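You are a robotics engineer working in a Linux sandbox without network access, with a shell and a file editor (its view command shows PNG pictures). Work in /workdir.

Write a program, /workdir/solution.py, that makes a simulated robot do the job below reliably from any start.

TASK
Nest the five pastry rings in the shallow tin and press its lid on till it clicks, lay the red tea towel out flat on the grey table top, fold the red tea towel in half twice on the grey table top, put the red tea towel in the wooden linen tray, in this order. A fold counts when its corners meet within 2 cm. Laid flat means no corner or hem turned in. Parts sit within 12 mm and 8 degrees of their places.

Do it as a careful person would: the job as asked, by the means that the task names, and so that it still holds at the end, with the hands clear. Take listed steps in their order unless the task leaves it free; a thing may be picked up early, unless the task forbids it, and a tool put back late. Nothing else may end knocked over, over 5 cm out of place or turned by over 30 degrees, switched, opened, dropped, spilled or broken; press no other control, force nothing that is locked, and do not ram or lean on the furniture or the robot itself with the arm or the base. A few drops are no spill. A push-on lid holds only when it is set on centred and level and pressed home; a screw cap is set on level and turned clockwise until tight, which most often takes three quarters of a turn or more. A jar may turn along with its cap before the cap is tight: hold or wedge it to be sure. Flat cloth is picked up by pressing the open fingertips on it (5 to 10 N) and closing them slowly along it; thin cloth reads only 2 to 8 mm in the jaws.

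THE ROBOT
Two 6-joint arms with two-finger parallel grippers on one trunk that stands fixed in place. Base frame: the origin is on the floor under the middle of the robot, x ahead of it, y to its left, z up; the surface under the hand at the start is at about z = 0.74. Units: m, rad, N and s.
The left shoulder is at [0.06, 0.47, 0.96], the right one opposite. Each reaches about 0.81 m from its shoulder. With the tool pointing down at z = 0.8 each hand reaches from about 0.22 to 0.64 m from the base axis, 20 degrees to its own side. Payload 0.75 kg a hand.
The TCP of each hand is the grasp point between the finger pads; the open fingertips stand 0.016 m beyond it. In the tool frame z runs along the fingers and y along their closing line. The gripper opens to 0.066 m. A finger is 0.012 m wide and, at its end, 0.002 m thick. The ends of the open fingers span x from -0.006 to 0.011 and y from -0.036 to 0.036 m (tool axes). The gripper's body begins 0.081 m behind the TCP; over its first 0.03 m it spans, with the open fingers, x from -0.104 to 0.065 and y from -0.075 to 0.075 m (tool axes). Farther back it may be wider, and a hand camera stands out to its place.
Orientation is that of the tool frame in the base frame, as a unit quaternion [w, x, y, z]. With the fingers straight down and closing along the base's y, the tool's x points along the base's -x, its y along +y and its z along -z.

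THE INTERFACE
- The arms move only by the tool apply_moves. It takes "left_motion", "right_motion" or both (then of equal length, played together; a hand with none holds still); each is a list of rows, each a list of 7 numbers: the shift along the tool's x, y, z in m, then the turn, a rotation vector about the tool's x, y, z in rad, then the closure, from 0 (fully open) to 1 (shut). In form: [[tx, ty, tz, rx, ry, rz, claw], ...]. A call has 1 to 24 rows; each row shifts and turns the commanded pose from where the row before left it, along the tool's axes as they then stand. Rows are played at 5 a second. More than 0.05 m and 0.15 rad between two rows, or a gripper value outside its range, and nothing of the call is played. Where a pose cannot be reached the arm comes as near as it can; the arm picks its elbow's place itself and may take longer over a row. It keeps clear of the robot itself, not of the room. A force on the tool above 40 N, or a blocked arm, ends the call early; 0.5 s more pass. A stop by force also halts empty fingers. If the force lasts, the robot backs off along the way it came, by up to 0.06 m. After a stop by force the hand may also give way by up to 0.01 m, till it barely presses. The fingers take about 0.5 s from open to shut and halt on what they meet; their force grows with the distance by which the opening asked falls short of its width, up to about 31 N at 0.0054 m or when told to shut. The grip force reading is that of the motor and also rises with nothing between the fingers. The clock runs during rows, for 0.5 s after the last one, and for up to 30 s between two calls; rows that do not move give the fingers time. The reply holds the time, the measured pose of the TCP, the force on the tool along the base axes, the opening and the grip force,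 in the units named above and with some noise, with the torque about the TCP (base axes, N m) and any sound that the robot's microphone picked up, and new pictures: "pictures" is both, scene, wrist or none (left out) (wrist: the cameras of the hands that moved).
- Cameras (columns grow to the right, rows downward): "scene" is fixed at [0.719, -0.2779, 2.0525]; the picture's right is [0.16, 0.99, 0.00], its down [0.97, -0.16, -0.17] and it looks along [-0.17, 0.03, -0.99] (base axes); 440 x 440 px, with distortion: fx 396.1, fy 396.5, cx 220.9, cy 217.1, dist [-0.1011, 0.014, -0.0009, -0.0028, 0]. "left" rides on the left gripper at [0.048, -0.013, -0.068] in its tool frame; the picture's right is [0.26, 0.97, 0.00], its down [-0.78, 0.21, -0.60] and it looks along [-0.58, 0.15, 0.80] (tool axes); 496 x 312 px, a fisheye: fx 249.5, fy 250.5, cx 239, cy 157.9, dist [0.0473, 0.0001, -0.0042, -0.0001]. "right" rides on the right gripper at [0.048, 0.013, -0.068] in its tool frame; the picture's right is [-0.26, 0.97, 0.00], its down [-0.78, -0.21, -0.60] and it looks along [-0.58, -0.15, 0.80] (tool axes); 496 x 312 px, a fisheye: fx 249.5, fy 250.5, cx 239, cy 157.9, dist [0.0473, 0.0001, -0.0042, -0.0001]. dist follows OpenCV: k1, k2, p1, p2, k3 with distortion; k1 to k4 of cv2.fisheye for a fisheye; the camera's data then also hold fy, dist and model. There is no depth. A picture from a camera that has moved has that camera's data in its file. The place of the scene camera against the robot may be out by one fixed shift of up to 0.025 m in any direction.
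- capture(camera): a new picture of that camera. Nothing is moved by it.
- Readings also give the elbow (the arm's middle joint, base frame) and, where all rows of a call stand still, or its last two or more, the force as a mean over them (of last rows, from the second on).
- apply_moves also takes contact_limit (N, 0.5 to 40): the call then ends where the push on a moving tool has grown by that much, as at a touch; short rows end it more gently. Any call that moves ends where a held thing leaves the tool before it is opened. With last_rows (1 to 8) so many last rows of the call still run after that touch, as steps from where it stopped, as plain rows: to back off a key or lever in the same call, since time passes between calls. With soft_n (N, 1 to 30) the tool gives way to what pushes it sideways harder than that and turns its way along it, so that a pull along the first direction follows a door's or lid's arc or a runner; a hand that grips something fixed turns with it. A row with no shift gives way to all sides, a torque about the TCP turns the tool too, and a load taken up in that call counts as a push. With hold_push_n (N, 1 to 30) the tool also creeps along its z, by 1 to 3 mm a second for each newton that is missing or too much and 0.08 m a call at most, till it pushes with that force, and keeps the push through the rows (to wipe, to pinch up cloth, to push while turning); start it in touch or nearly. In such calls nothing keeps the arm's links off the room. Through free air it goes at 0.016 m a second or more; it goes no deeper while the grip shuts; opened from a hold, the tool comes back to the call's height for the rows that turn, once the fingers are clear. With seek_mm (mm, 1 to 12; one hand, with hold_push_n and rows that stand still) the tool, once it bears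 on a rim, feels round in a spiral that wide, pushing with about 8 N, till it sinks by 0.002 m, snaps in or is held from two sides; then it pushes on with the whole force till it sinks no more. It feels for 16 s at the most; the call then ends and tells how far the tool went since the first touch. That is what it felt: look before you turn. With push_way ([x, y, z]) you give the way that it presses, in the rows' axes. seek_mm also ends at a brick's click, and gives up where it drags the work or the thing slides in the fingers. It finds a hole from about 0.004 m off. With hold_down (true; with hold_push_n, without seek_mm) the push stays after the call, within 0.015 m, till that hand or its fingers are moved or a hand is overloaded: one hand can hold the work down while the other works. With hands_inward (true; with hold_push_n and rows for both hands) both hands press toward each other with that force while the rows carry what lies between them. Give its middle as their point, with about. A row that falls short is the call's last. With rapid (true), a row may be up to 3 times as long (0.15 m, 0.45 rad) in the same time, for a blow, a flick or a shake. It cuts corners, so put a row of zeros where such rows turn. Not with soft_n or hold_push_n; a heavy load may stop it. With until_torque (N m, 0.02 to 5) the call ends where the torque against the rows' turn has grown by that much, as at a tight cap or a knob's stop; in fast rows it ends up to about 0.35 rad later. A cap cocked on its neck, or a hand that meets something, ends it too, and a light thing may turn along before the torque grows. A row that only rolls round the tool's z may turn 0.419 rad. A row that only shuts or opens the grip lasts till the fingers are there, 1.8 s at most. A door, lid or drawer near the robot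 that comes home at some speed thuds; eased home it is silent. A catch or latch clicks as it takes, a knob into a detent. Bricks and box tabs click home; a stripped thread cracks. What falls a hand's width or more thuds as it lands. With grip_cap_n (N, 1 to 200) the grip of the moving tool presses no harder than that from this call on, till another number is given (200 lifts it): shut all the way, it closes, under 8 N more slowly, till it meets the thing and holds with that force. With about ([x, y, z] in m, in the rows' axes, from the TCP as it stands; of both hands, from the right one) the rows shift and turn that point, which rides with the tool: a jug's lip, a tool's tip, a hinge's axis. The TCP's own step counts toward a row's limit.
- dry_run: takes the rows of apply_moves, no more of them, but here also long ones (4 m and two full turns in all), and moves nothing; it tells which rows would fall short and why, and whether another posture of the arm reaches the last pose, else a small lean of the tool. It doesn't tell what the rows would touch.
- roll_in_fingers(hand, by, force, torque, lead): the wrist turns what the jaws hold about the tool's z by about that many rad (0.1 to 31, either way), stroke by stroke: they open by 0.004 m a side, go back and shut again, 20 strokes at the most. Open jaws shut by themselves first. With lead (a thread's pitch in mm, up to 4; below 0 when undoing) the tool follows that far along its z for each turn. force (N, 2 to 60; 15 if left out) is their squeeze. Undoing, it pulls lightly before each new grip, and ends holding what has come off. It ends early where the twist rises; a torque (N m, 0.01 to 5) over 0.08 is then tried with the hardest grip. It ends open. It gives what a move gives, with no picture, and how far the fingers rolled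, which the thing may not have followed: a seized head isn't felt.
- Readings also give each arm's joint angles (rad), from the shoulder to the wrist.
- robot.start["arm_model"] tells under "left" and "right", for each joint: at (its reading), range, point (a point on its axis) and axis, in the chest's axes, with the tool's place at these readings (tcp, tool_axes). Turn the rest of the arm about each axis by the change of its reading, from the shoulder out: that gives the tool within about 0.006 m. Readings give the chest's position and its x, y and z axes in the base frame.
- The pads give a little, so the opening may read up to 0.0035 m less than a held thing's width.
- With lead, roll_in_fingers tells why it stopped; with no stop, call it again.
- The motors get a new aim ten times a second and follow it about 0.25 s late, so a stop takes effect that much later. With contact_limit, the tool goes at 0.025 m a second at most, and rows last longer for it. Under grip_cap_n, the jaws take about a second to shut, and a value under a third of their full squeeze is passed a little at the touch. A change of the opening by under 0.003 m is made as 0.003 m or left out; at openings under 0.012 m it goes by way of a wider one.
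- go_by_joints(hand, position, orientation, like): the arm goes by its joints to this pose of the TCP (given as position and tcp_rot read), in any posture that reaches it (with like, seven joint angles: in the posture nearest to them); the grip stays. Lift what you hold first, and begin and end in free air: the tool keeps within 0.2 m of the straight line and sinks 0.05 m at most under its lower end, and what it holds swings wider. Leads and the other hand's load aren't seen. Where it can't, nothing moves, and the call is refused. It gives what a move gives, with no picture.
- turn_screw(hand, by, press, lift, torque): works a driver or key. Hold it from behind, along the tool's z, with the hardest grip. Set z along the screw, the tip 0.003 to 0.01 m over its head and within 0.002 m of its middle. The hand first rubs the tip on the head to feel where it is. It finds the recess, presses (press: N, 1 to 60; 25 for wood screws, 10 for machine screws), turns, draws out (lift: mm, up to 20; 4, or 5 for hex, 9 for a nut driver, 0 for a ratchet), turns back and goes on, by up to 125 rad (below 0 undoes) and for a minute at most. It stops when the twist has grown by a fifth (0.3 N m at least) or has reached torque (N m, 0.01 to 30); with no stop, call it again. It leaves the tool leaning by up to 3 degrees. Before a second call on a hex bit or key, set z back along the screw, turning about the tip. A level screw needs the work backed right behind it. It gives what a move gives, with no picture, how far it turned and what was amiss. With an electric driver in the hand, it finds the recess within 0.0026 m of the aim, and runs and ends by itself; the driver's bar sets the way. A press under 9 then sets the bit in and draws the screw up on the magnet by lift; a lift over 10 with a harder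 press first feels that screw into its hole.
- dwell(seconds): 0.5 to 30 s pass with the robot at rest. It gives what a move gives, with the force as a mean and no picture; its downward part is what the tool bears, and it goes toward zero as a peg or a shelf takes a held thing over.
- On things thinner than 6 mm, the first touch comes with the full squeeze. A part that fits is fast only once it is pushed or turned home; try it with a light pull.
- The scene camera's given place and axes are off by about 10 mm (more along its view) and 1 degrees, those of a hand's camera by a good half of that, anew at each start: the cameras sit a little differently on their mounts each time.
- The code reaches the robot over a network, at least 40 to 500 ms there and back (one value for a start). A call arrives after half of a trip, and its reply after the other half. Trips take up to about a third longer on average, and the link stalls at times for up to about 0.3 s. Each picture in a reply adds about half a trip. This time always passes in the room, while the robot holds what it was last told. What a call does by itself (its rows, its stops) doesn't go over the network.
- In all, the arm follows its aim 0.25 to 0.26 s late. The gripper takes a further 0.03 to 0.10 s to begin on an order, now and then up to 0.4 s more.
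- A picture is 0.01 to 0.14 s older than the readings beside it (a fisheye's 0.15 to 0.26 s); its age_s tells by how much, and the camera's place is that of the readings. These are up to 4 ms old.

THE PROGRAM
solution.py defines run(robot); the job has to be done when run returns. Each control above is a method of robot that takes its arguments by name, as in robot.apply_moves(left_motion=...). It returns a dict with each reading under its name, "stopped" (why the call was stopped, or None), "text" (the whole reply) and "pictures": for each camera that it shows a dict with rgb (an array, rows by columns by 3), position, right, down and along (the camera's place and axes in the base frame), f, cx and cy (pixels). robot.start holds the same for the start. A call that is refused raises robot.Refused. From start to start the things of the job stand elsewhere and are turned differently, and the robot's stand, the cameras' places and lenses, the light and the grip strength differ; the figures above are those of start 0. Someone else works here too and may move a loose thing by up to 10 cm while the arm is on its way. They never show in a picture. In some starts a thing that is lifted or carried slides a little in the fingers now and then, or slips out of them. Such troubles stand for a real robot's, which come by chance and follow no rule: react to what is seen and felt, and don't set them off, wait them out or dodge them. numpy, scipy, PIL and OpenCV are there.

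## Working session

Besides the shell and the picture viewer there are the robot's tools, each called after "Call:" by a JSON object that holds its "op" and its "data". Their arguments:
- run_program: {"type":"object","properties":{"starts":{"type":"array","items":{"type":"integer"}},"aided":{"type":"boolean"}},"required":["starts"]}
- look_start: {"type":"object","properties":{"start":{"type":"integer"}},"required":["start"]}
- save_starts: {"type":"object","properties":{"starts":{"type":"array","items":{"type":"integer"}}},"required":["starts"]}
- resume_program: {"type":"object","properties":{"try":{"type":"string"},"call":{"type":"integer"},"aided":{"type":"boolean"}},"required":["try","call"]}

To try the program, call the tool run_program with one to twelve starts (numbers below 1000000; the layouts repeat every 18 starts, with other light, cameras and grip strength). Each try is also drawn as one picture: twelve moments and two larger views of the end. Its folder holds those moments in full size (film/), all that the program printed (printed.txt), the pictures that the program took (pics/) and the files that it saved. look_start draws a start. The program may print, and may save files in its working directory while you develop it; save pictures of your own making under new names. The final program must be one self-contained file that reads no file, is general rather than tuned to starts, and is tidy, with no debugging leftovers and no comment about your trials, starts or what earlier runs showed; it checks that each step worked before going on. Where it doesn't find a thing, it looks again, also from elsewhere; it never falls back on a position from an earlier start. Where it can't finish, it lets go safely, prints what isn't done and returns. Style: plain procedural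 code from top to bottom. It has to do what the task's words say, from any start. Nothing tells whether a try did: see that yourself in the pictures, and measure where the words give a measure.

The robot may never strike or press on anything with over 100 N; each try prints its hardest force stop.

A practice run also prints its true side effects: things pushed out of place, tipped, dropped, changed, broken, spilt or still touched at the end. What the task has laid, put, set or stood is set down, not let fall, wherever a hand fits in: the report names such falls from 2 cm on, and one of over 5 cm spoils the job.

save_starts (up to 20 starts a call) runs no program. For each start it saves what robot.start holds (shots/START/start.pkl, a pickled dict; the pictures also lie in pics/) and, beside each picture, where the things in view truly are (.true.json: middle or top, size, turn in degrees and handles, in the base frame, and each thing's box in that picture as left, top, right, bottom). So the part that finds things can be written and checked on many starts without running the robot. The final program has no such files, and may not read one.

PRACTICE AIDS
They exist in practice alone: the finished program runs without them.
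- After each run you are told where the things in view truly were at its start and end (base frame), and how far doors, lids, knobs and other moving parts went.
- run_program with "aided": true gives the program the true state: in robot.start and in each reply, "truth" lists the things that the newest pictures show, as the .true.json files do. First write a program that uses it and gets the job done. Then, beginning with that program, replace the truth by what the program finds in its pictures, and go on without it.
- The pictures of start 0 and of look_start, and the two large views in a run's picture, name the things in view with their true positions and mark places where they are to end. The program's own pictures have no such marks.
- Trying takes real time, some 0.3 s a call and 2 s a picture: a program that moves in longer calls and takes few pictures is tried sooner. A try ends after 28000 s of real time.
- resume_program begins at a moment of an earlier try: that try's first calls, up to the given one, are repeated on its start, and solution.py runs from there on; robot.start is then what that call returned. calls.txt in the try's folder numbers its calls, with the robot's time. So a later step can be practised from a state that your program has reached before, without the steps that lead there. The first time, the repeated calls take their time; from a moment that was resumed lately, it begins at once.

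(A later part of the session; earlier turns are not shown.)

Call:
{"op": "run_program", "data": {"starts": [36,37,38,40,41,43,44,45,46,47,48,51], "aided": true}}

```text
start 36: the program ran to its end; ended at 448 s after 257 calls; force stops 0; side effects: none; picture: runs/120_start36/film.png
truly, at the start (base frame, m): shallow tin middle [0.339, 0.064, 0.759], turned 12.0 degrees; purple pastry ring middle [0.43, 0.159, 0.767], turned 83.0 degrees; blue pastry ring middle [0.223, 0.054, 0.767], turned -85.0 degrees; green pastry ring middle [0.226, 0.109, 0.767], turned 100.0 degrees; yellow pastry ring middle [0.298, 0.187, 0.767], turned 65.0 degrees; red pastry ring middle [0.439, 0.094, 0.767], turned 114.0 degrees; deep tin lid middle [0.594, 0.084, 0.772], turned 84.0 degrees; red tea towel middle [0.387, -0.171, 0.757], its own corners [[0.265, -0.097, 0.77], [0.3, -0.291, 0.741], [0.528, -0.259, 0.755], [0.511, -0.104, 0.741]], 25% lying open; grey table top top [0.548, -0.173, 0.74], turned -90.0 degrees; linen tray top [0.399, -0.49, 0.746], turned -100.0 degrees; pastry board middle [0.311, 0.111, 0.746], turned -85.0 degrees; wooden linen tray middle [0.399, -0.49, 0.757], turned -100.0 degrees; wooden coaster middle [0.548, 0.128, 0.744], turned -83.0 degrees
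truly, at the end (base frame, m): shallow tin middle [0.339, 0.064, 0.759], turned 12.0 degrees; purple pastry ring middle [0.43, 0.159, 0.767], turned 83.0 degrees; blue pastry ring middle [0.223, 0.054, 0.767], turned -85.0 degrees; green pastry ring middle [0.226, 0.109, 0.767], turned 100.0 degrees; yellow pastry ring middle [0.298, 0.187, 0.767], turned 65.0 degrees; red pastry ring middle [0.439, 0.094, 0.767], turned 114.0 degrees; deep tin lid middle [0.594, 0.084, 0.772], turned 84.0 degrees; red tea towel middle [0.401, -0.487, 0.752], its own corners [[0.526, -0.413, 0.754], [0.529, -0.416, 0.755], [0.514, -0.427, 0.764], [0.515, -0.408, 0.747]], 25% lying open; grey table top top [0.548, -0.173, 0.74], turned -90.0 degrees; linen tray top [0.401, -0.487, 0.746], turned -93.0 degrees; wooden linen tray middle [0.401, -0.487, 0.757], turned -93.0 degrees; pastry board middle [0.311, 0.111, 0.746], turned -85.0 degrees; blue washing tub middle [0.536, 0.331, 0.772], turned -89.0 degrees; wooden coaster middle [0.548, 0.128, 0.744], turned -83.0 degrees; teal t-shirt middle [0.629, -0.805, 0.775], its own corners (two of the hem, then the upper outer ends) [[0.71, -0.81, 0.742], [0.634, -0.828, 0.741], [0.613, -0.707, 0.741], [0.69, -0.878, 0.743]], the middle of its top edge [0.537, -0.753, 0.742], 17% lying open

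start 37: the program ran to its end; ended at 447 s after 255 calls; force stops 0; side effects: none; picture: runs/120_start37/film.png
truly, at the start (base frame, m): shallow tin middle [0.378, 0.142, 0.759], turned -90.0 degrees; purple pastry ring middle [0.481, 0.174, 0.767], turned -34.0 degrees; blue pastry ring middle [0.491, 0.275, 0.767], turned 20.0 degrees; green pastry ring middle [0.259, 0.188, 0.767], turned 95.0 degrees; yellow pastry ring middle [0.355, 0.245, 0.767], turned -156.0 degrees; red pastry ring middle [0.512, 0.09, 0.762], turned 91.0 degrees; deep tin lid middle [0.641, 0.168, 0.773], turned 68.0 degrees; red tea towel middle [0.437, -0.121, 0.757], its own corners [[0.315, -0.047, 0.77], [0.35, -0.241, 0.741], [0.578, -0.209, 0.755], [0.561, -0.054, 0.741]], 25% lying open; grey table top top [0.598, -0.123, 0.74], turned -90.0 degrees; linen tray top [0.438, -0.451, 0.746], turned -74.0 degrees; pastry board middle [0.378, 0.187, 0.746], turned -90.0 degrees; wooden linen tray middle [0.438, -0.451, 0.757], turned -74.0 degrees
truly, at the end (base frame, m): shallow tin middle [0.378, 0.142, 0.759], turned -90.0 degrees; purple pastry ring middle [0.481, 0.174, 0.767], turned -34.0 degrees; blue pastry ring middle [0.491, 0.275, 0.767], turned 20.0 degrees; green pastry ring middle [0.259, 0.188, 0.767], turned 95.0 degrees; yellow pastry ring middle [0.355, 0.245, 0.767], turned -156.0 degrees; red pastry ring middle [0.554, 0.101, 0.755], turned 127.0 degrees; deep tin lid middle [0.641, 0.168, 0.773], turned 68.0 degrees; red tea towel middle [0.439, -0.417, 0.752], its own corners [[0.549, -0.311, 0.752], [0.545, -0.313, 0.756], [0.543, -0.346, 0.752], [0.546, -0.327, 0.747]], 27% lying open; grey table top top [0.598, -0.123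, 0.74], turned -90.0 degrees; linen tray top [0.441, -0.448, 0.746], turned -81.0 degrees; wooden linen tray middle [0.441, -0.448, 0.757], turned -81.0 degrees; pastry board middle [0.378, 0.187, 0.746], turned -90.0 degrees; wooden coaster middle [0.585, 0.177, 0.744], turned -87.0 degrees; blue washing tub middle [0.618, 0.392, 0.772], turned -90.0 degrees; teal t-shirt middle [0.679, -0.755, 0.775], its own corners (two of the hem, then the upper outer ends) [[0.76, -0.76, 0.742], [0.684, -0.778, 0.741], [0.663, -0.657, 0.741], [0.74, -0.828, 0.743]], the middle of its top edge [0.587, -0.703, 0.742], 17% lying open

start 38: the program ran to its end; ended at 473 s after 265 calls; force stops 0; side effects: gingham is still touched; picture: runs/120_start38/film.png
truly, at the start (base frame, m): shallow tin middle [0.259, 0.143, 0.759], turned 101.0 degrees; purple pastry ring middle [0.431, 0.162, 0.767], turned -24.0 degrees; blue pastry ring middle [0.413, 0.212, 0.767], turned 146.0 degrees; green pastry ring middle [0.266, 0.226, 0.767], turned 68.0 degrees; yellow pastry ring middle [0.345, 0.186, 0.767], turned -91.0 degrees; red pastry ring middle [0.366, 0.052, 0.767], turned 147.0 degrees; deep tin lid middle [0.546, 0.066, 0.773], turned -76.0 degrees; red tea towel middle [0.387, -0.171, 0.757], its own corners [[0.265, -0.097, 0.77], [0.3, -0.291, 0.741], [0.528, -0.259, 0.755], [0.511, -0.104, 0.741]], 25% lying open; grey table top top [0.548, -0.173, 0.74], turned -90.0 degrees; linen tray top [0.385, -0.451, 0.746], turned -92.0 degrees; pastry board middle [0.339, 0.131, 0.746], turned -91.0 degrees; wooden coaster middle [0.554, 0.122, 0.744], turned -100.0 degrees; wooden linen tray middle [0.385, -0.451, 0.757], turned -92.0 degrees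; blue washing tub middle [0.568, 0.342, 0.772], turned -90.0 degrees
truly, at the end (base frame, m): shallow tin middle [0.259, 0.143, 0.759], turned 101.0 degrees; purple pastry ring middle [0.431, 0.162, 0.767], turned -24.0 degrees; blue pastry ring middle [0.413, 0.212, 0.767], turned 146.0 degrees; green pastry ring middle [0.266, 0.226, 0.767], turned 68.0 degrees; yellow pastry ring middle [0.345, 0.186, 0.767], turned -91.0 degrees; red pastry ring middle [0.366, 0.052, 0.767], turned 147.0 degrees; deep tin lid middle [0.55, 0.07, 0.773], turned -78.0 degrees; red tea towel middle [0.386, -0.411, 0.753], its own corners [[0.515, -0.355, 0.747], [0.513, -0.322, 0.778], [0.491, -0.348, 0.752], [0.495, -0.336, 0.747]], 26% lying open; grey table top top [0.548, -0.173, 0.74], turned -90.0 degrees; linen tray top [0.386, -0.445, 0.746], turned -91.0 degrees; wooden linen tray middle [0.386, -0.445, 0.757], turned -91.0 degrees; pastry board middle [0.339, 0.131, 0.746], turned -91.0 degrees; blue washing tub middle [0.568, 0.342, 0.772], turned -90.0 degrees; wooden coaster middle [0.557, 0.126, 0.744], turned -100.0 degrees; teal t-shirt middle [0.63, -0.805, 0.775], its own corners (two of the hem, then the upper outer ends) [[0.71, -0.809, 0.742], [0.634, -0.828, 0.741], [0.613, -0.706, 0.741], [0.69, -0.878, 0.743]], the middle of its top edge [0.537, -0.752, 0.742], 17% lying open

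start 40: the program ran to its end; ended at 465 s after 256 calls; force stops 0; side effects: none; picture: runs/120_start40/film.png
truly, at the start (base frame, m): shallow tin middle [0.366, 0.131, 0.759], turned -87.0 degrees; purple pastry ring middle [0.309, 0.199, 0.767], turned -61.0 degrees; blue pastry ring middle [0.534, 0.192, 0.756], turned -86.0 degrees; green pastry ring middle [0.241, 0.251, 0.767], turned 44.0 degrees; yellow pastry ring middle [0.401, 0.253, 0.767], turned -49.0 degrees; red pastry ring middle [0.449, 0.093, 0.767], turned -174.0 degrees; deep tin lid middle [0.62, 0.172, 0.775], turned 9.0 degrees; red tea towel middle [0.437, -0.121, 0.757], its own corners [[0.315, -0.047, 0.77], [0.35, -0.241, 0.741], [0.578, -0.209, 0.755], [0.561, -0.054, 0.741]], 25% lying open; grey table top top [0.598, -0.123, 0.74], turned -90.0 degrees; linen tray top [0.462, -0.46, 0.746], turned -82.0 degrees
truly, at the end (base frame, m): shallow tin middle [0.366, 0.131, 0.759], turned -87.0 degrees; purple pastry ring middle [0.309, 0.199, 0.767], turned -61.0 degrees; blue pastry ring middle [0.534, 0.192, 0.756], turned -86.0 degrees; green pastry ring middle [0.241, 0.252, 0.767], turned 44.0 degrees; yellow pastry ring middle [0.401, 0.253, 0.767], turned -49.0 degrees; red pastry ring middle [0.449, 0.093, 0.767], turned -174.0 degrees; deep tin lid middle [0.62, 0.172, 0.775], turned 9.0 degrees; red tea towel middle [0.459, -0.346, 0.768], its own corners [[0.582, -0.299, 0.768], [0.559, -0.259, 0.784], [0.45, -0.52, 0.766], [0.578, -0.297, 0.748]], 29% lying open; grey table top top [0.598, -0.123, 0.74], turned -90.0 degrees; linen tray top [0.465, -0.457, 0.746], turned -86.0 degrees; wooden linen tray middle [0.465, -0.457, 0.757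], turned -86.0 degrees; pastry board middle [0.364, 0.176, 0.746], turned -87.0 degrees; wooden coaster middle [0.612, 0.156, 0.744], turned -58.0 degrees; teal t-shirt middle [0.679, -0.755, 0.775], its own corners (two of the hem, then the upper outer ends) [[0.76, -0.76, 0.742], [0.684, -0.778, 0.741], [0.663, -0.657, 0.741], [0.74, -0.828, 0.743]], the middle of its top edge [0.587, -0.703, 0.742], 17% lying open; blue washing tub middle [0.644, 0.381, 0.772], turned -88.0 degrees; icing leaflet middle [0.887, -0.353, 0.873], turned -90.0 degrees

start 41: the program ran to its end; ended at 417 s after 232 calls; force stops 0; side effects: none; picture: runs/120_start41/film.png
truly, at the start (base frame, m): shallow tin middle [0.338, 0.166, 0.759], turned -108.0 degrees; purple pastry ring middle [0.456, 0.371, 0.752], turned 179.0 degrees; blue pastry ring middle [0.243, 0.141, 0.761], turned 46.0 degrees; green pastry ring middle [0.257, 0.271, 0.767], turned -37.0 degrees; yellow pastry ring middle [0.371, 0.332, 0.767], turned -79.0 degrees; red pastry ring middle [0.486, 0.227, 0.767], turned -75.0 degrees; deep tin lid middle [0.625, 0.229, 0.771], turned 159.0 degrees; red tea towel middle [0.437, -0.071, 0.757], its own corners [[0.315, 0.003, 0.77], [0.35, -0.191, 0.741], [0.578, -0.159, 0.755], [0.561, -0.004, 0.741]], 25% lying open; grey table top top [0.598, -0.073, 0.74], turned -90.0 degrees; linen tray top [0.438, -0.357, 0.746], turned -74.0 degrees; pastry board middle [0.376, 0.244, 0.746], turned -92.0 degrees; wooden coaster middle [0.585, 0.176, 0.744], turned -92.0 degrees; wooden linen tray middle [0.438, -0.357, 0.757], turned -74.0 degrees; blue washing tub middle [0.618, 0.442, 0.772], turned -90.0 degrees
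truly, at the end (base frame, m): shallow tin middle [0.338, 0.166, 0.759], turned -108.0 degrees; purple pastry ring middle [0.456, 0.371, 0.752], turned 179.0 degrees; blue pastry ring middle [0.243, 0.141, 0.761], turned 46.0 degrees; green pastry ring middle [0.257, 0.271, 0.767], turned -37.0 degrees; yellow pastry ring middle [0.371, 0.332, 0.767], turned -79.0 degrees; red pastry ring middle [0.486, 0.227, 0.767], turned -75.0 degrees; deep tin lid middle [0.625, 0.229, 0.771], turned 159.0 degrees; red tea towel middle [0.439, -0.353, 0.751], its own corners [[0.555, -0.262, 0.749], [0.559, -0.259, 0.754], [0.551, -0.273, 0.759], [0.539, -0.254, 0.747]], 26% lying open; grey table top top [0.598, -0.073, 0.74], turned -90.0 degrees; linen tray top [0.443, -0.357, 0.746], turned -85.0 degrees; wooden linen tray middle [0.443, -0.357, 0.757], turned -85.0 degrees; pastry board middle [0.376, 0.244, 0.746], turned -92.0 degrees; wooden coaster middle [0.585, 0.176, 0.744], turned -92.0 degrees; blue washing tub middle [0.618, 0.442, 0.772], turned -90.0 degrees

start 43: the program ran to its end; ended at 335 s after 168 calls; force stops 0; side effects: linen tray was pushed out of place; picture: runs/120_start43/film.png
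truly, at the start (base frame, m): shallow tin middle [0.401, 0.094, 0.759], turned -3.0 degrees; purple pastry ring middle [0.465, 0.269, 0.767], turned 14.0 degrees; blue pastry ring middle [0.29, 0.167, 0.767], turned -96.0 degrees; green pastry ring middle [0.25, 0.262, 0.767], turned -18.0 degrees; yellow pastry ring middle [0.323, 0.269, 0.767], turned -131.0 degrees; red pastry ring middle [0.487, 0.156, 0.767], turned 73.0 degrees; deep tin lid middle [0.595, 0.187, 0.775], turned 37.0 degrees; red tea towel middle [0.437, -0.121, 0.757], its own corners [[0.315, -0.047, 0.77], [0.35, -0.241, 0.741], [0.578, -0.209, 0.755], [0.561, -0.054, 0.741]], 25% lying open; grey table top top [0.598, -0.123, 0.74], turned -90.0 degrees; linen tray top [0.422, -0.475, 0.746], turned -81.0 degrees; pastry board middle [0.378, 0.187, 0.746], turned -90.0 degrees; wooden linen tray middle [0.422, -0.475, 0.757], turned -81.0 degrees; wooden coaster middle [0.614, 0.172, 0.744], turned -68.0 degrees
truly, at the end (base frame, m): shallow tin middle [0.401, 0.094, 0.759], turned -3.0 degrees; purple pastry ring middle [0.465, 0.269, 0.767], turned 14.0 degrees; blue pastry ring middle [0.29, 0.167, 0.767], turned -96.0 degrees; green pastry ring middle [0.25, 0.262, 0.767], turned -18.0 degrees; yellow pastry ring middle [0.323, 0.269, 0.767], turned -131.0 degrees; red pastry ring middle [0.487, 0.156, 0.767], turned 73.0 degrees; deep tin lid middle [0.595, 0.187, 0.775], turned 37.0 degrees; red tea towel middle [0.469, -0.175, 0.744], its own corners [[0.244, 0.033, 0.748], [0.213, -0.314, 0.741], [0.586, -0.357, 0.741], [0.667, -0.086, 0.741]], 89% lying open; grey table top top [0.598, -0.123, 0.74], turned -90.0 degrees; linen tray top [0.451, -0.54, 0.746], turned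 -84.0 degrees; pastry board middle [0.378, 0.187, 0.746], turned -90.0 degrees; wooden coaster middle [0.614, 0.172, 0.744], turned -68.0 degrees; wooden linen tray middle [0.451, -0.54, 0.757], turned -84.0 degrees; blue washing tub middle [0.632, 0.391, 0.772], turned -90.0 degrees

start 44: the program ran to its end; ended at 471 s after 233 calls; force stops 0; side effects: gingham is still touched; picture: runs/120_start44/film.png
truly, at the start (base frame, m): shallow tin middle [0.366, 0.179, 0.759], turned -88.0 degrees; purple pastry ring middle [0.493, 0.307, 0.767], turned 92.0 degrees; blue pastry ring middle [0.278, 0.152, 0.767], turned 23.0 degrees; green pastry ring middle [0.437, 0.336, 0.762], turned 56.0 degrees; yellow pastry ring middle [0.27, 0.272, 0.767], turned -86.0 degrees; red pastry ring middle [0.499, 0.171, 0.767], turned -44.0 degrees; deep tin lid middle [0.632, 0.175, 0.773], turned -2.0 degrees; red tea towel middle [0.437, -0.071, 0.757], its own corners [[0.315, 0.003, 0.77], [0.35, -0.191, 0.741], [0.578, -0.159, 0.755], [0.561, -0.004, 0.741]], 25% lying open; grey table top top [0.598, -0.073, 0.74], turned -90.0 degrees; linen tray top [0.421, -0.427, 0.746], turned -108.0 degrees; pastry board middle [0.364, 0.224, 0.746], turned -88.0 degrees; wooden coaster middle [0.572, 0.179, 0.744], turned -100.0 degrees
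truly, at the end (base frame, m): shallow tin middle [0.366, 0.179, 0.759], turned -88.0 degrees; purple pastry ring middle [0.493, 0.307, 0.767], turned 92.0 degrees; blue pastry ring middle [0.278, 0.152, 0.767], turned 23.0 degrees; green pastry ring middle [0.437, 0.336, 0.762], turned 56.0 degrees; yellow pastry ring middle [0.27, 0.272, 0.767], turned -86.0 degrees; red pastry ring middle [0.499, 0.171, 0.767], turned -44.0 degrees; deep tin lid middle [0.632, 0.175, 0.773], turned -2.0 degrees; red tea towel middle [0.417, -0.421, 0.754], its own corners [[0.539, -0.35, 0.754], [0.548, -0.359, 0.758], [0.543, -0.374, 0.754], [0.532, -0.342, 0.747]], 24% lying open; grey table top top [0.598, -0.073, 0.74], turned -90.0 degrees; linen tray top [0.42, -0.426, 0.746], turned -101.0 degrees; wooden linen tray middle [0.42, -0.426, 0.757], turned -101.0 degrees; pastry board middle [0.364, 0.224, 0.746], turned -88.0 degrees; teal t-shirt middle [0.679, -0.705, 0.775], its own corners (two of the hem, then the upper outer ends) [[0.76, -0.71, 0.742], [0.684, -0.728, 0.741], [0.663, -0.607, 0.741], [0.74, -0.778, 0.743]], the middle of its top edge [0.587, -0.653, 0.742], 17% lying open; wooden coaster middle [0.572, 0.179, 0.744], turned -100.0 degrees

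start 45: the program ran to its end; ended at 458 s after 249 calls; force stops 0; side effects: none; picture: runs/120_start45/film.png
truly, at the start (base frame, m): shallow tin middle [0.371, 0.085, 0.757], turned -116.0 degrees; purple pastry ring middle [0.408, 0.191, 0.767], turned 13.0 degrees; blue pastry ring middle [0.28, 0.094, 0.767], turned -166.0 degrees; green pastry ring middle [0.308, 0.259, 0.767], turned -14.0 degrees; yellow pastry ring middle [0.332, 0.179, 0.767], turned -163.0 degrees; red pastry ring middle [0.502, 0.132, 0.767], turned 20.0 degrees; deep tin lid middle [0.632, 0.151, 0.772], turned -173.0 degrees; red tea towel middle [0.437, -0.121, 0.757], its own corners [[0.315, -0.047, 0.77], [0.35, -0.241, 0.741], [0.578, -0.209, 0.755], [0.561, -0.054, 0.741]], 25% lying open; grey table top top [0.598, -0.123, 0.74], turned -90.0 degrees; linen tray top [0.411, -0.522, 0.746], turned -81.0 degrees; wooden linen tray middle [0.411, -0.522, 0.757], turned -81.0 degrees; pastry board middle [0.378, 0.187, 0.746], turned -90.0 degrees
truly, at the end (base frame, m): shallow tin middle [0.371, 0.085, 0.757], turned -116.0 degrees; purple pastry ring middle [0.408, 0.191, 0.767], turned 13.0 degrees; blue pastry ring middle [0.28, 0.094, 0.767], turned -166.0 degrees; green pastry ring middle [0.308, 0.259, 0.767], turned -14.0 degrees; yellow pastry ring middle [0.332, 0.179, 0.767], turned -163.0 degrees; red pastry ring middle [0.502, 0.132, 0.767], turned 20.0 degrees; deep tin lid middle [0.632, 0.151, 0.772], turned -173.0 degrees; red tea towel middle [0.408, -0.504, 0.751], its own corners [[0.516, -0.405, 0.749], [0.512, -0.406, 0.763], [0.506, -0.413, 0.758], [0.511, -0.398, 0.747]], 26% lying open; grey table top top [0.598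, -0.123, 0.74], turned -90.0 degrees; linen tray top [0.413, -0.515, 0.746], turned -83.0 degrees; wooden linen tray middle [0.413, -0.515, 0.757], turned -83.0 degrees; pastry board middle [0.378, 0.187, 0.746], turned -90.0 degrees; blue washing tub middle [0.586, 0.382, 0.772], turned -91.0 degrees; wooden coaster middle [0.62, 0.2, 0.744], turned -119.0 degrees; teal t-shirt middle [0.679, -0.755, 0.775], its own corners (two of the hem, then the upper outer ends) [[0.76, -0.76, 0.742], [0.684, -0.778, 0.741], [0.663, -0.657, 0.741], [0.74, -0.828, 0.743]], the middle of its top edge [0.587, -0.703, 0.742], 17% lying open

start 46: the program ran to its end; ended at 307 s after 161 calls; force stops 0; side effects: linen tray was pushed out of place; picture: runs/120_start46/film.png
truly, at the start (base frame, m): shallow tin middle [0.297, 0.083, 0.757], turned -64.0 degrees; purple pastry ring middle [0.306, 0.219, 0.767], turned -155.0 degrees; blue pastry ring middle [0.301, 0.168, 0.767], turned -133.0 degrees; green pastry ring middle [0.281, 0.278, 0.767], turned -109.0 degrees; yellow pastry ring middle [0.389, 0.269, 0.767], turned 112.0 degrees; red pastry ring middle [0.476, 0.136, 0.767], turned -92.0 degrees; deep tin lid middle [0.636, 0.139, 0.773], turned -176.0 degrees; red tea towel middle [0.437, -0.121, 0.757], its own corners [[0.315, -0.048, 0.77], [0.35, -0.241, 0.741], [0.578, -0.209, 0.755], [0.561, -0.054, 0.741]], 25% lying open; grey table top top [0.598, -0.123, 0.74], turned -90.0 degrees; linen tray top [0.455, -0.428, 0.746], turned -114.0 degrees; pastry board middle [0.382, 0.183, 0.746], turned -92.0 degrees; wooden linen tray middle [0.455, -0.428, 0.757], turned -114.0 degrees
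truly, at the end (base frame, m): shallow tin middle [0.297, 0.083, 0.757], turned -64.0 degrees; purple pastry ring middle [0.306, 0.219, 0.767], turned -155.0 degrees; blue pastry ring middle [0.301, 0.168, 0.767], turned -133.0 degrees; green pastry ring middle [0.281, 0.278, 0.767], turned -109.0 degrees; yellow pastry ring middle [0.389, 0.269, 0.767], turned 112.0 degrees; red pastry ring middle [0.476, 0.136, 0.767], turned -92.0 degrees; deep tin lid middle [0.636, 0.139, 0.773], turned -176.0 degrees; red tea towel middle [0.496, -0.177, 0.741], its own corners [[0.25, 0.017, 0.749], [0.248, -0.313, 0.741], [0.734, -0.371, 0.744], [0.706, -0.063, 0.741]], 99% lying open; grey table top top [0.598, -0.123, 0.74], turned -90.0 degrees; linen tray top [0.433, -0.564, 0.746], turned -102.0 degrees; pastry board middle [0.382, 0.183, 0.746], turned -92.0 degrees; wooden coaster middle [0.61, 0.193, 0.744], turned -71.0 degrees; wooden linen tray middle [0.433, -0.564, 0.757], turned -102.0 degrees; blue washing tub middle [0.645, 0.383, 0.772], turned -92.0 degrees

start 47: the program ran to its end; ended at 474 s after 260 calls; force stops 0; side effects: none; picture: runs/120_start47/film.png
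truly, at the start (base frame, m): shallow tin middle [0.332, 0.1, 0.759], turned 13.0 degrees; purple pastry ring middle [0.261, 0.174, 0.767], turned -63.0 degrees; blue pastry ring middle [0.249, 0.092, 0.767], turned -169.0 degrees; green pastry ring middle [0.375, 0.183, 0.767], turned -49.0 degrees; yellow pastry ring middle [0.377, 0.275, 0.762], turned -71.0 degrees; red pastry ring middle [0.484, 0.217, 0.767], turned 163.0 degrees; deep tin lid middle [0.629, 0.218, 0.771], turned -122.0 degrees; red tea towel middle [0.437, -0.121, 0.757], its own corners [[0.315, -0.047, 0.77], [0.35, -0.241, 0.741], [0.578, -0.209, 0.755], [0.561, -0.054, 0.741]], 25% lying open; grey table top top [0.598, -0.123, 0.74], turned -90.0 degrees; linen tray top [0.441, -0.479, 0.746], turned -88.0 degrees; pastry board middle [0.363, 0.165, 0.746], turned -92.0 degrees; wooden linen tray middle [0.441, -0.479, 0.757], turned -88.0 degrees; wooden coaster middle [0.583, 0.167, 0.744], turned -92.0 degrees
truly, at the end (base frame, m): shallow tin middle [0.332, 0.1, 0.759], turned 13.0 degrees; purple pastry ring middle [0.261, 0.174, 0.767], turned -63.0 degrees; blue pastry ring middle [0.249, 0.092, 0.767], turned -169.0 degrees; green pastry ring middle [0.375, 0.183, 0.767], turned -49.0 degrees; yellow pastry ring middle [0.377, 0.275, 0.762], turned -71.0 degrees; red pastry ring middle [0.484, 0.217, 0.767], turned 163.0 degrees; deep tin lid middle [0.629, 0.218, 0.771], turned -122.0 degrees; red tea towel middle [0.417, -0.071, 0.747], its own corners [[0.51, 0.018, 0.744], [0.51, -0.003, 0.747], [0.442, -0.172, 0.743], [0.511, 0.04, 0.741]], 28% lying open; grey table top top [0.598, -0.123, 0.74], turned -90.0 degrees; linen tray top [0.444, -0.506, 0.746], turned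 -88.0 degrees; wooden linen tray middle [0.444, -0.506, 0.757], turned -88.0 degrees; pastry board middle [0.363, 0.165, 0.746], turned -92.0 degrees; wooden coaster middle [0.583, 0.167, 0.744], turned -92.0 degrees; teal t-shirt middle [0.679, -0.755, 0.775], its own corners (two of the hem, then the upper outer ends) [[0.76, -0.76, 0.742], [0.684, -0.778, 0.741], [0.663, -0.657, 0.741], [0.74, -0.828, 0.743]], the middle of its top edge [0.587, -0.703, 0.742], 17% lying open; blue washing tub middle [0.651, 0.38, 0.772], turned -91.0 degrees

start 48: the program ran to its end; ended at 335 s after 163 calls; force stops 0; side effects: none; picture: runs/120_start48/film.png
truly, at the start (base frame, m): shallow tin middle [0.381, 0.109, 0.759], turned 143.0 degrees; purple pastry ring middle [0.295, 0.259, 0.767], turned -95.0 degrees; blue pastry ring middle [0.294, 0.105, 0.767], turned 61.0 degrees; green pastry ring middle [0.239, 0.279, 0.763], turned -2.0 degrees; yellow pastry ring middle [0.378, 0.242, 0.767], turned 103.0 degrees; red pastry ring middle [0.262, 0.198, 0.767], turned 162.0 degrees; deep tin lid middle [0.567, 0.167, 0.775], turned -17.0 degrees; red tea towel middle [0.437, -0.121, 0.757], its own corners [[0.315, -0.047, 0.77], [0.35, -0.241, 0.741], [0.578, -0.209, 0.755], [0.561, -0.054, 0.741]], 25% lying open; grey table top top [0.598, -0.123, 0.74], turned -90.0 degrees; linen tray top [0.424, -0.471, 0.746], turned -84.0 degrees; pastry board middle [0.357, 0.174, 0.746], turned -94.0 degrees; wooden linen tray middle [0.424, -0.471, 0.757], turned -84.0 degrees; wooden coaster middle [0.59, 0.167, 0.744], turned -114.0 degrees
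truly, at the end (base frame, m): shallow tin middle [0.381, 0.109, 0.759], turned 143.0 degrees; purple pastry ring middle [0.295, 0.259, 0.767], turned -95.0 degrees; blue pastry ring middle [0.294, 0.105, 0.767], turned 61.0 degrees; green pastry ring middle [0.239, 0.279, 0.763], turned -2.0 degrees; yellow pastry ring middle [0.378, 0.242, 0.767], turned 103.0 degrees; red pastry ring middle [0.262, 0.198, 0.767], turned 162.0 degrees; deep tin lid middle [0.567, 0.167, 0.775], turned -17.0 degrees; red tea towel middle [0.492, -0.156, 0.742], its own corners [[0.23, 0.021, 0.741], [0.247, -0.314, 0.741], [0.74, -0.335, 0.741], [0.676, -0.009, 0.741]], 99% lying open; grey table top top [0.598, -0.123, 0.74], turned -90.0 degrees; linen tray top [0.43, -0.521, 0.746], turned -85.0 degrees; pastry board middle [0.357, 0.174, 0.746], turned -94.0 degrees; wooden coaster middle [0.59, 0.167, 0.744], turned -114.0 degrees; wooden linen tray middle [0.43, -0.521, 0.757], turned -85.0 degrees; blue washing tub middle [0.605, 0.388, 0.772], turned -92.0 degrees

start 51: the program ran to its end; ended at 427 s after 241 calls; force stops 0; side effects: none; picture: runs/120_start51/film.png
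truly, at the start (base frame, m): shallow tin middle [0.456, 0.101, 0.759], turned 179.0 degrees; purple pastry ring middle [0.363, 0.207, 0.767], turned -46.0 degrees; blue pastry ring middle [0.27, 0.276, 0.767], turned -2.0 degrees; green pastry ring middle [0.26, 0.215, 0.767], turned 21.0 degrees; yellow pastry ring middle [0.406, 0.297, 0.763], turned -48.0 degrees; red pastry ring middle [0.496, 0.221, 0.767], turned -50.0 degrees; deep tin lid middle [0.637, 0.161, 0.772], turned -2.0 degrees; red tea towel middle [0.437, -0.121, 0.757], its own corners [[0.315, -0.047, 0.77], [0.35, -0.241, 0.741], [0.578, -0.209, 0.755], [0.561, -0.054, 0.741]], 25% lying open; grey table top top [0.598, -0.123, 0.74], turned -90.0 degrees; linen tray top [0.446, -0.436, 0.746], turned -113.0 degrees; wooden linen tray middle [0.446, -0.436, 0.757], turned -113.0 degrees
truly, at the end (base frame, m): shallow tin middle [0.456, 0.101, 0.759], turned 179.0 degrees; purple pastry ring middle [0.363, 0.207, 0.767], turned -46.0 degrees; blue pastry ring middle [0.27, 0.276, 0.767], turned -2.0 degrees; green pastry ring middle [0.26, 0.215, 0.767], turned 21.0 degrees; yellow pastry ring middle [0.406, 0.297, 0.763], turned -48.0 degrees; red pastry ring middle [0.496, 0.221, 0.767], turned -50.0 degrees; deep tin lid middle [0.637, 0.161, 0.772], turned -2.0 degrees; red tea towel middle [0.438, -0.408, 0.751], its own corners [[0.567, -0.339, 0.748], [0.567, -0.33, 0.761], [0.564, -0.361, 0.755], [0.559, -0.337, 0.747]], 27% lying open; grey table top top [0.598, -0.123, 0.74], turned -90.0 degrees; linen tray top [0.446, -0.433, 0.746], turned -100.0 degrees; wooden linen tray middle [0.446, -0.433, 0.757], turned -100.0 degrees; pastry board middle [0.378, 0.187, 0.746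], turned -90.0 degrees; blue washing tub middle [0.633, 0.384, 0.772], turned -91.0 degrees; teal t-shirt middle [0.679, -0.755, 0.775], its own corners (two of the hem, then the upper outer ends) [[0.76, -0.759, 0.742], [0.684, -0.778, 0.741], [0.663, -0.656, 0.741], [0.74, -0.828, 0.743]], the middle of its top edge [0.587, -0.702, 0.742], 17% lying open
```

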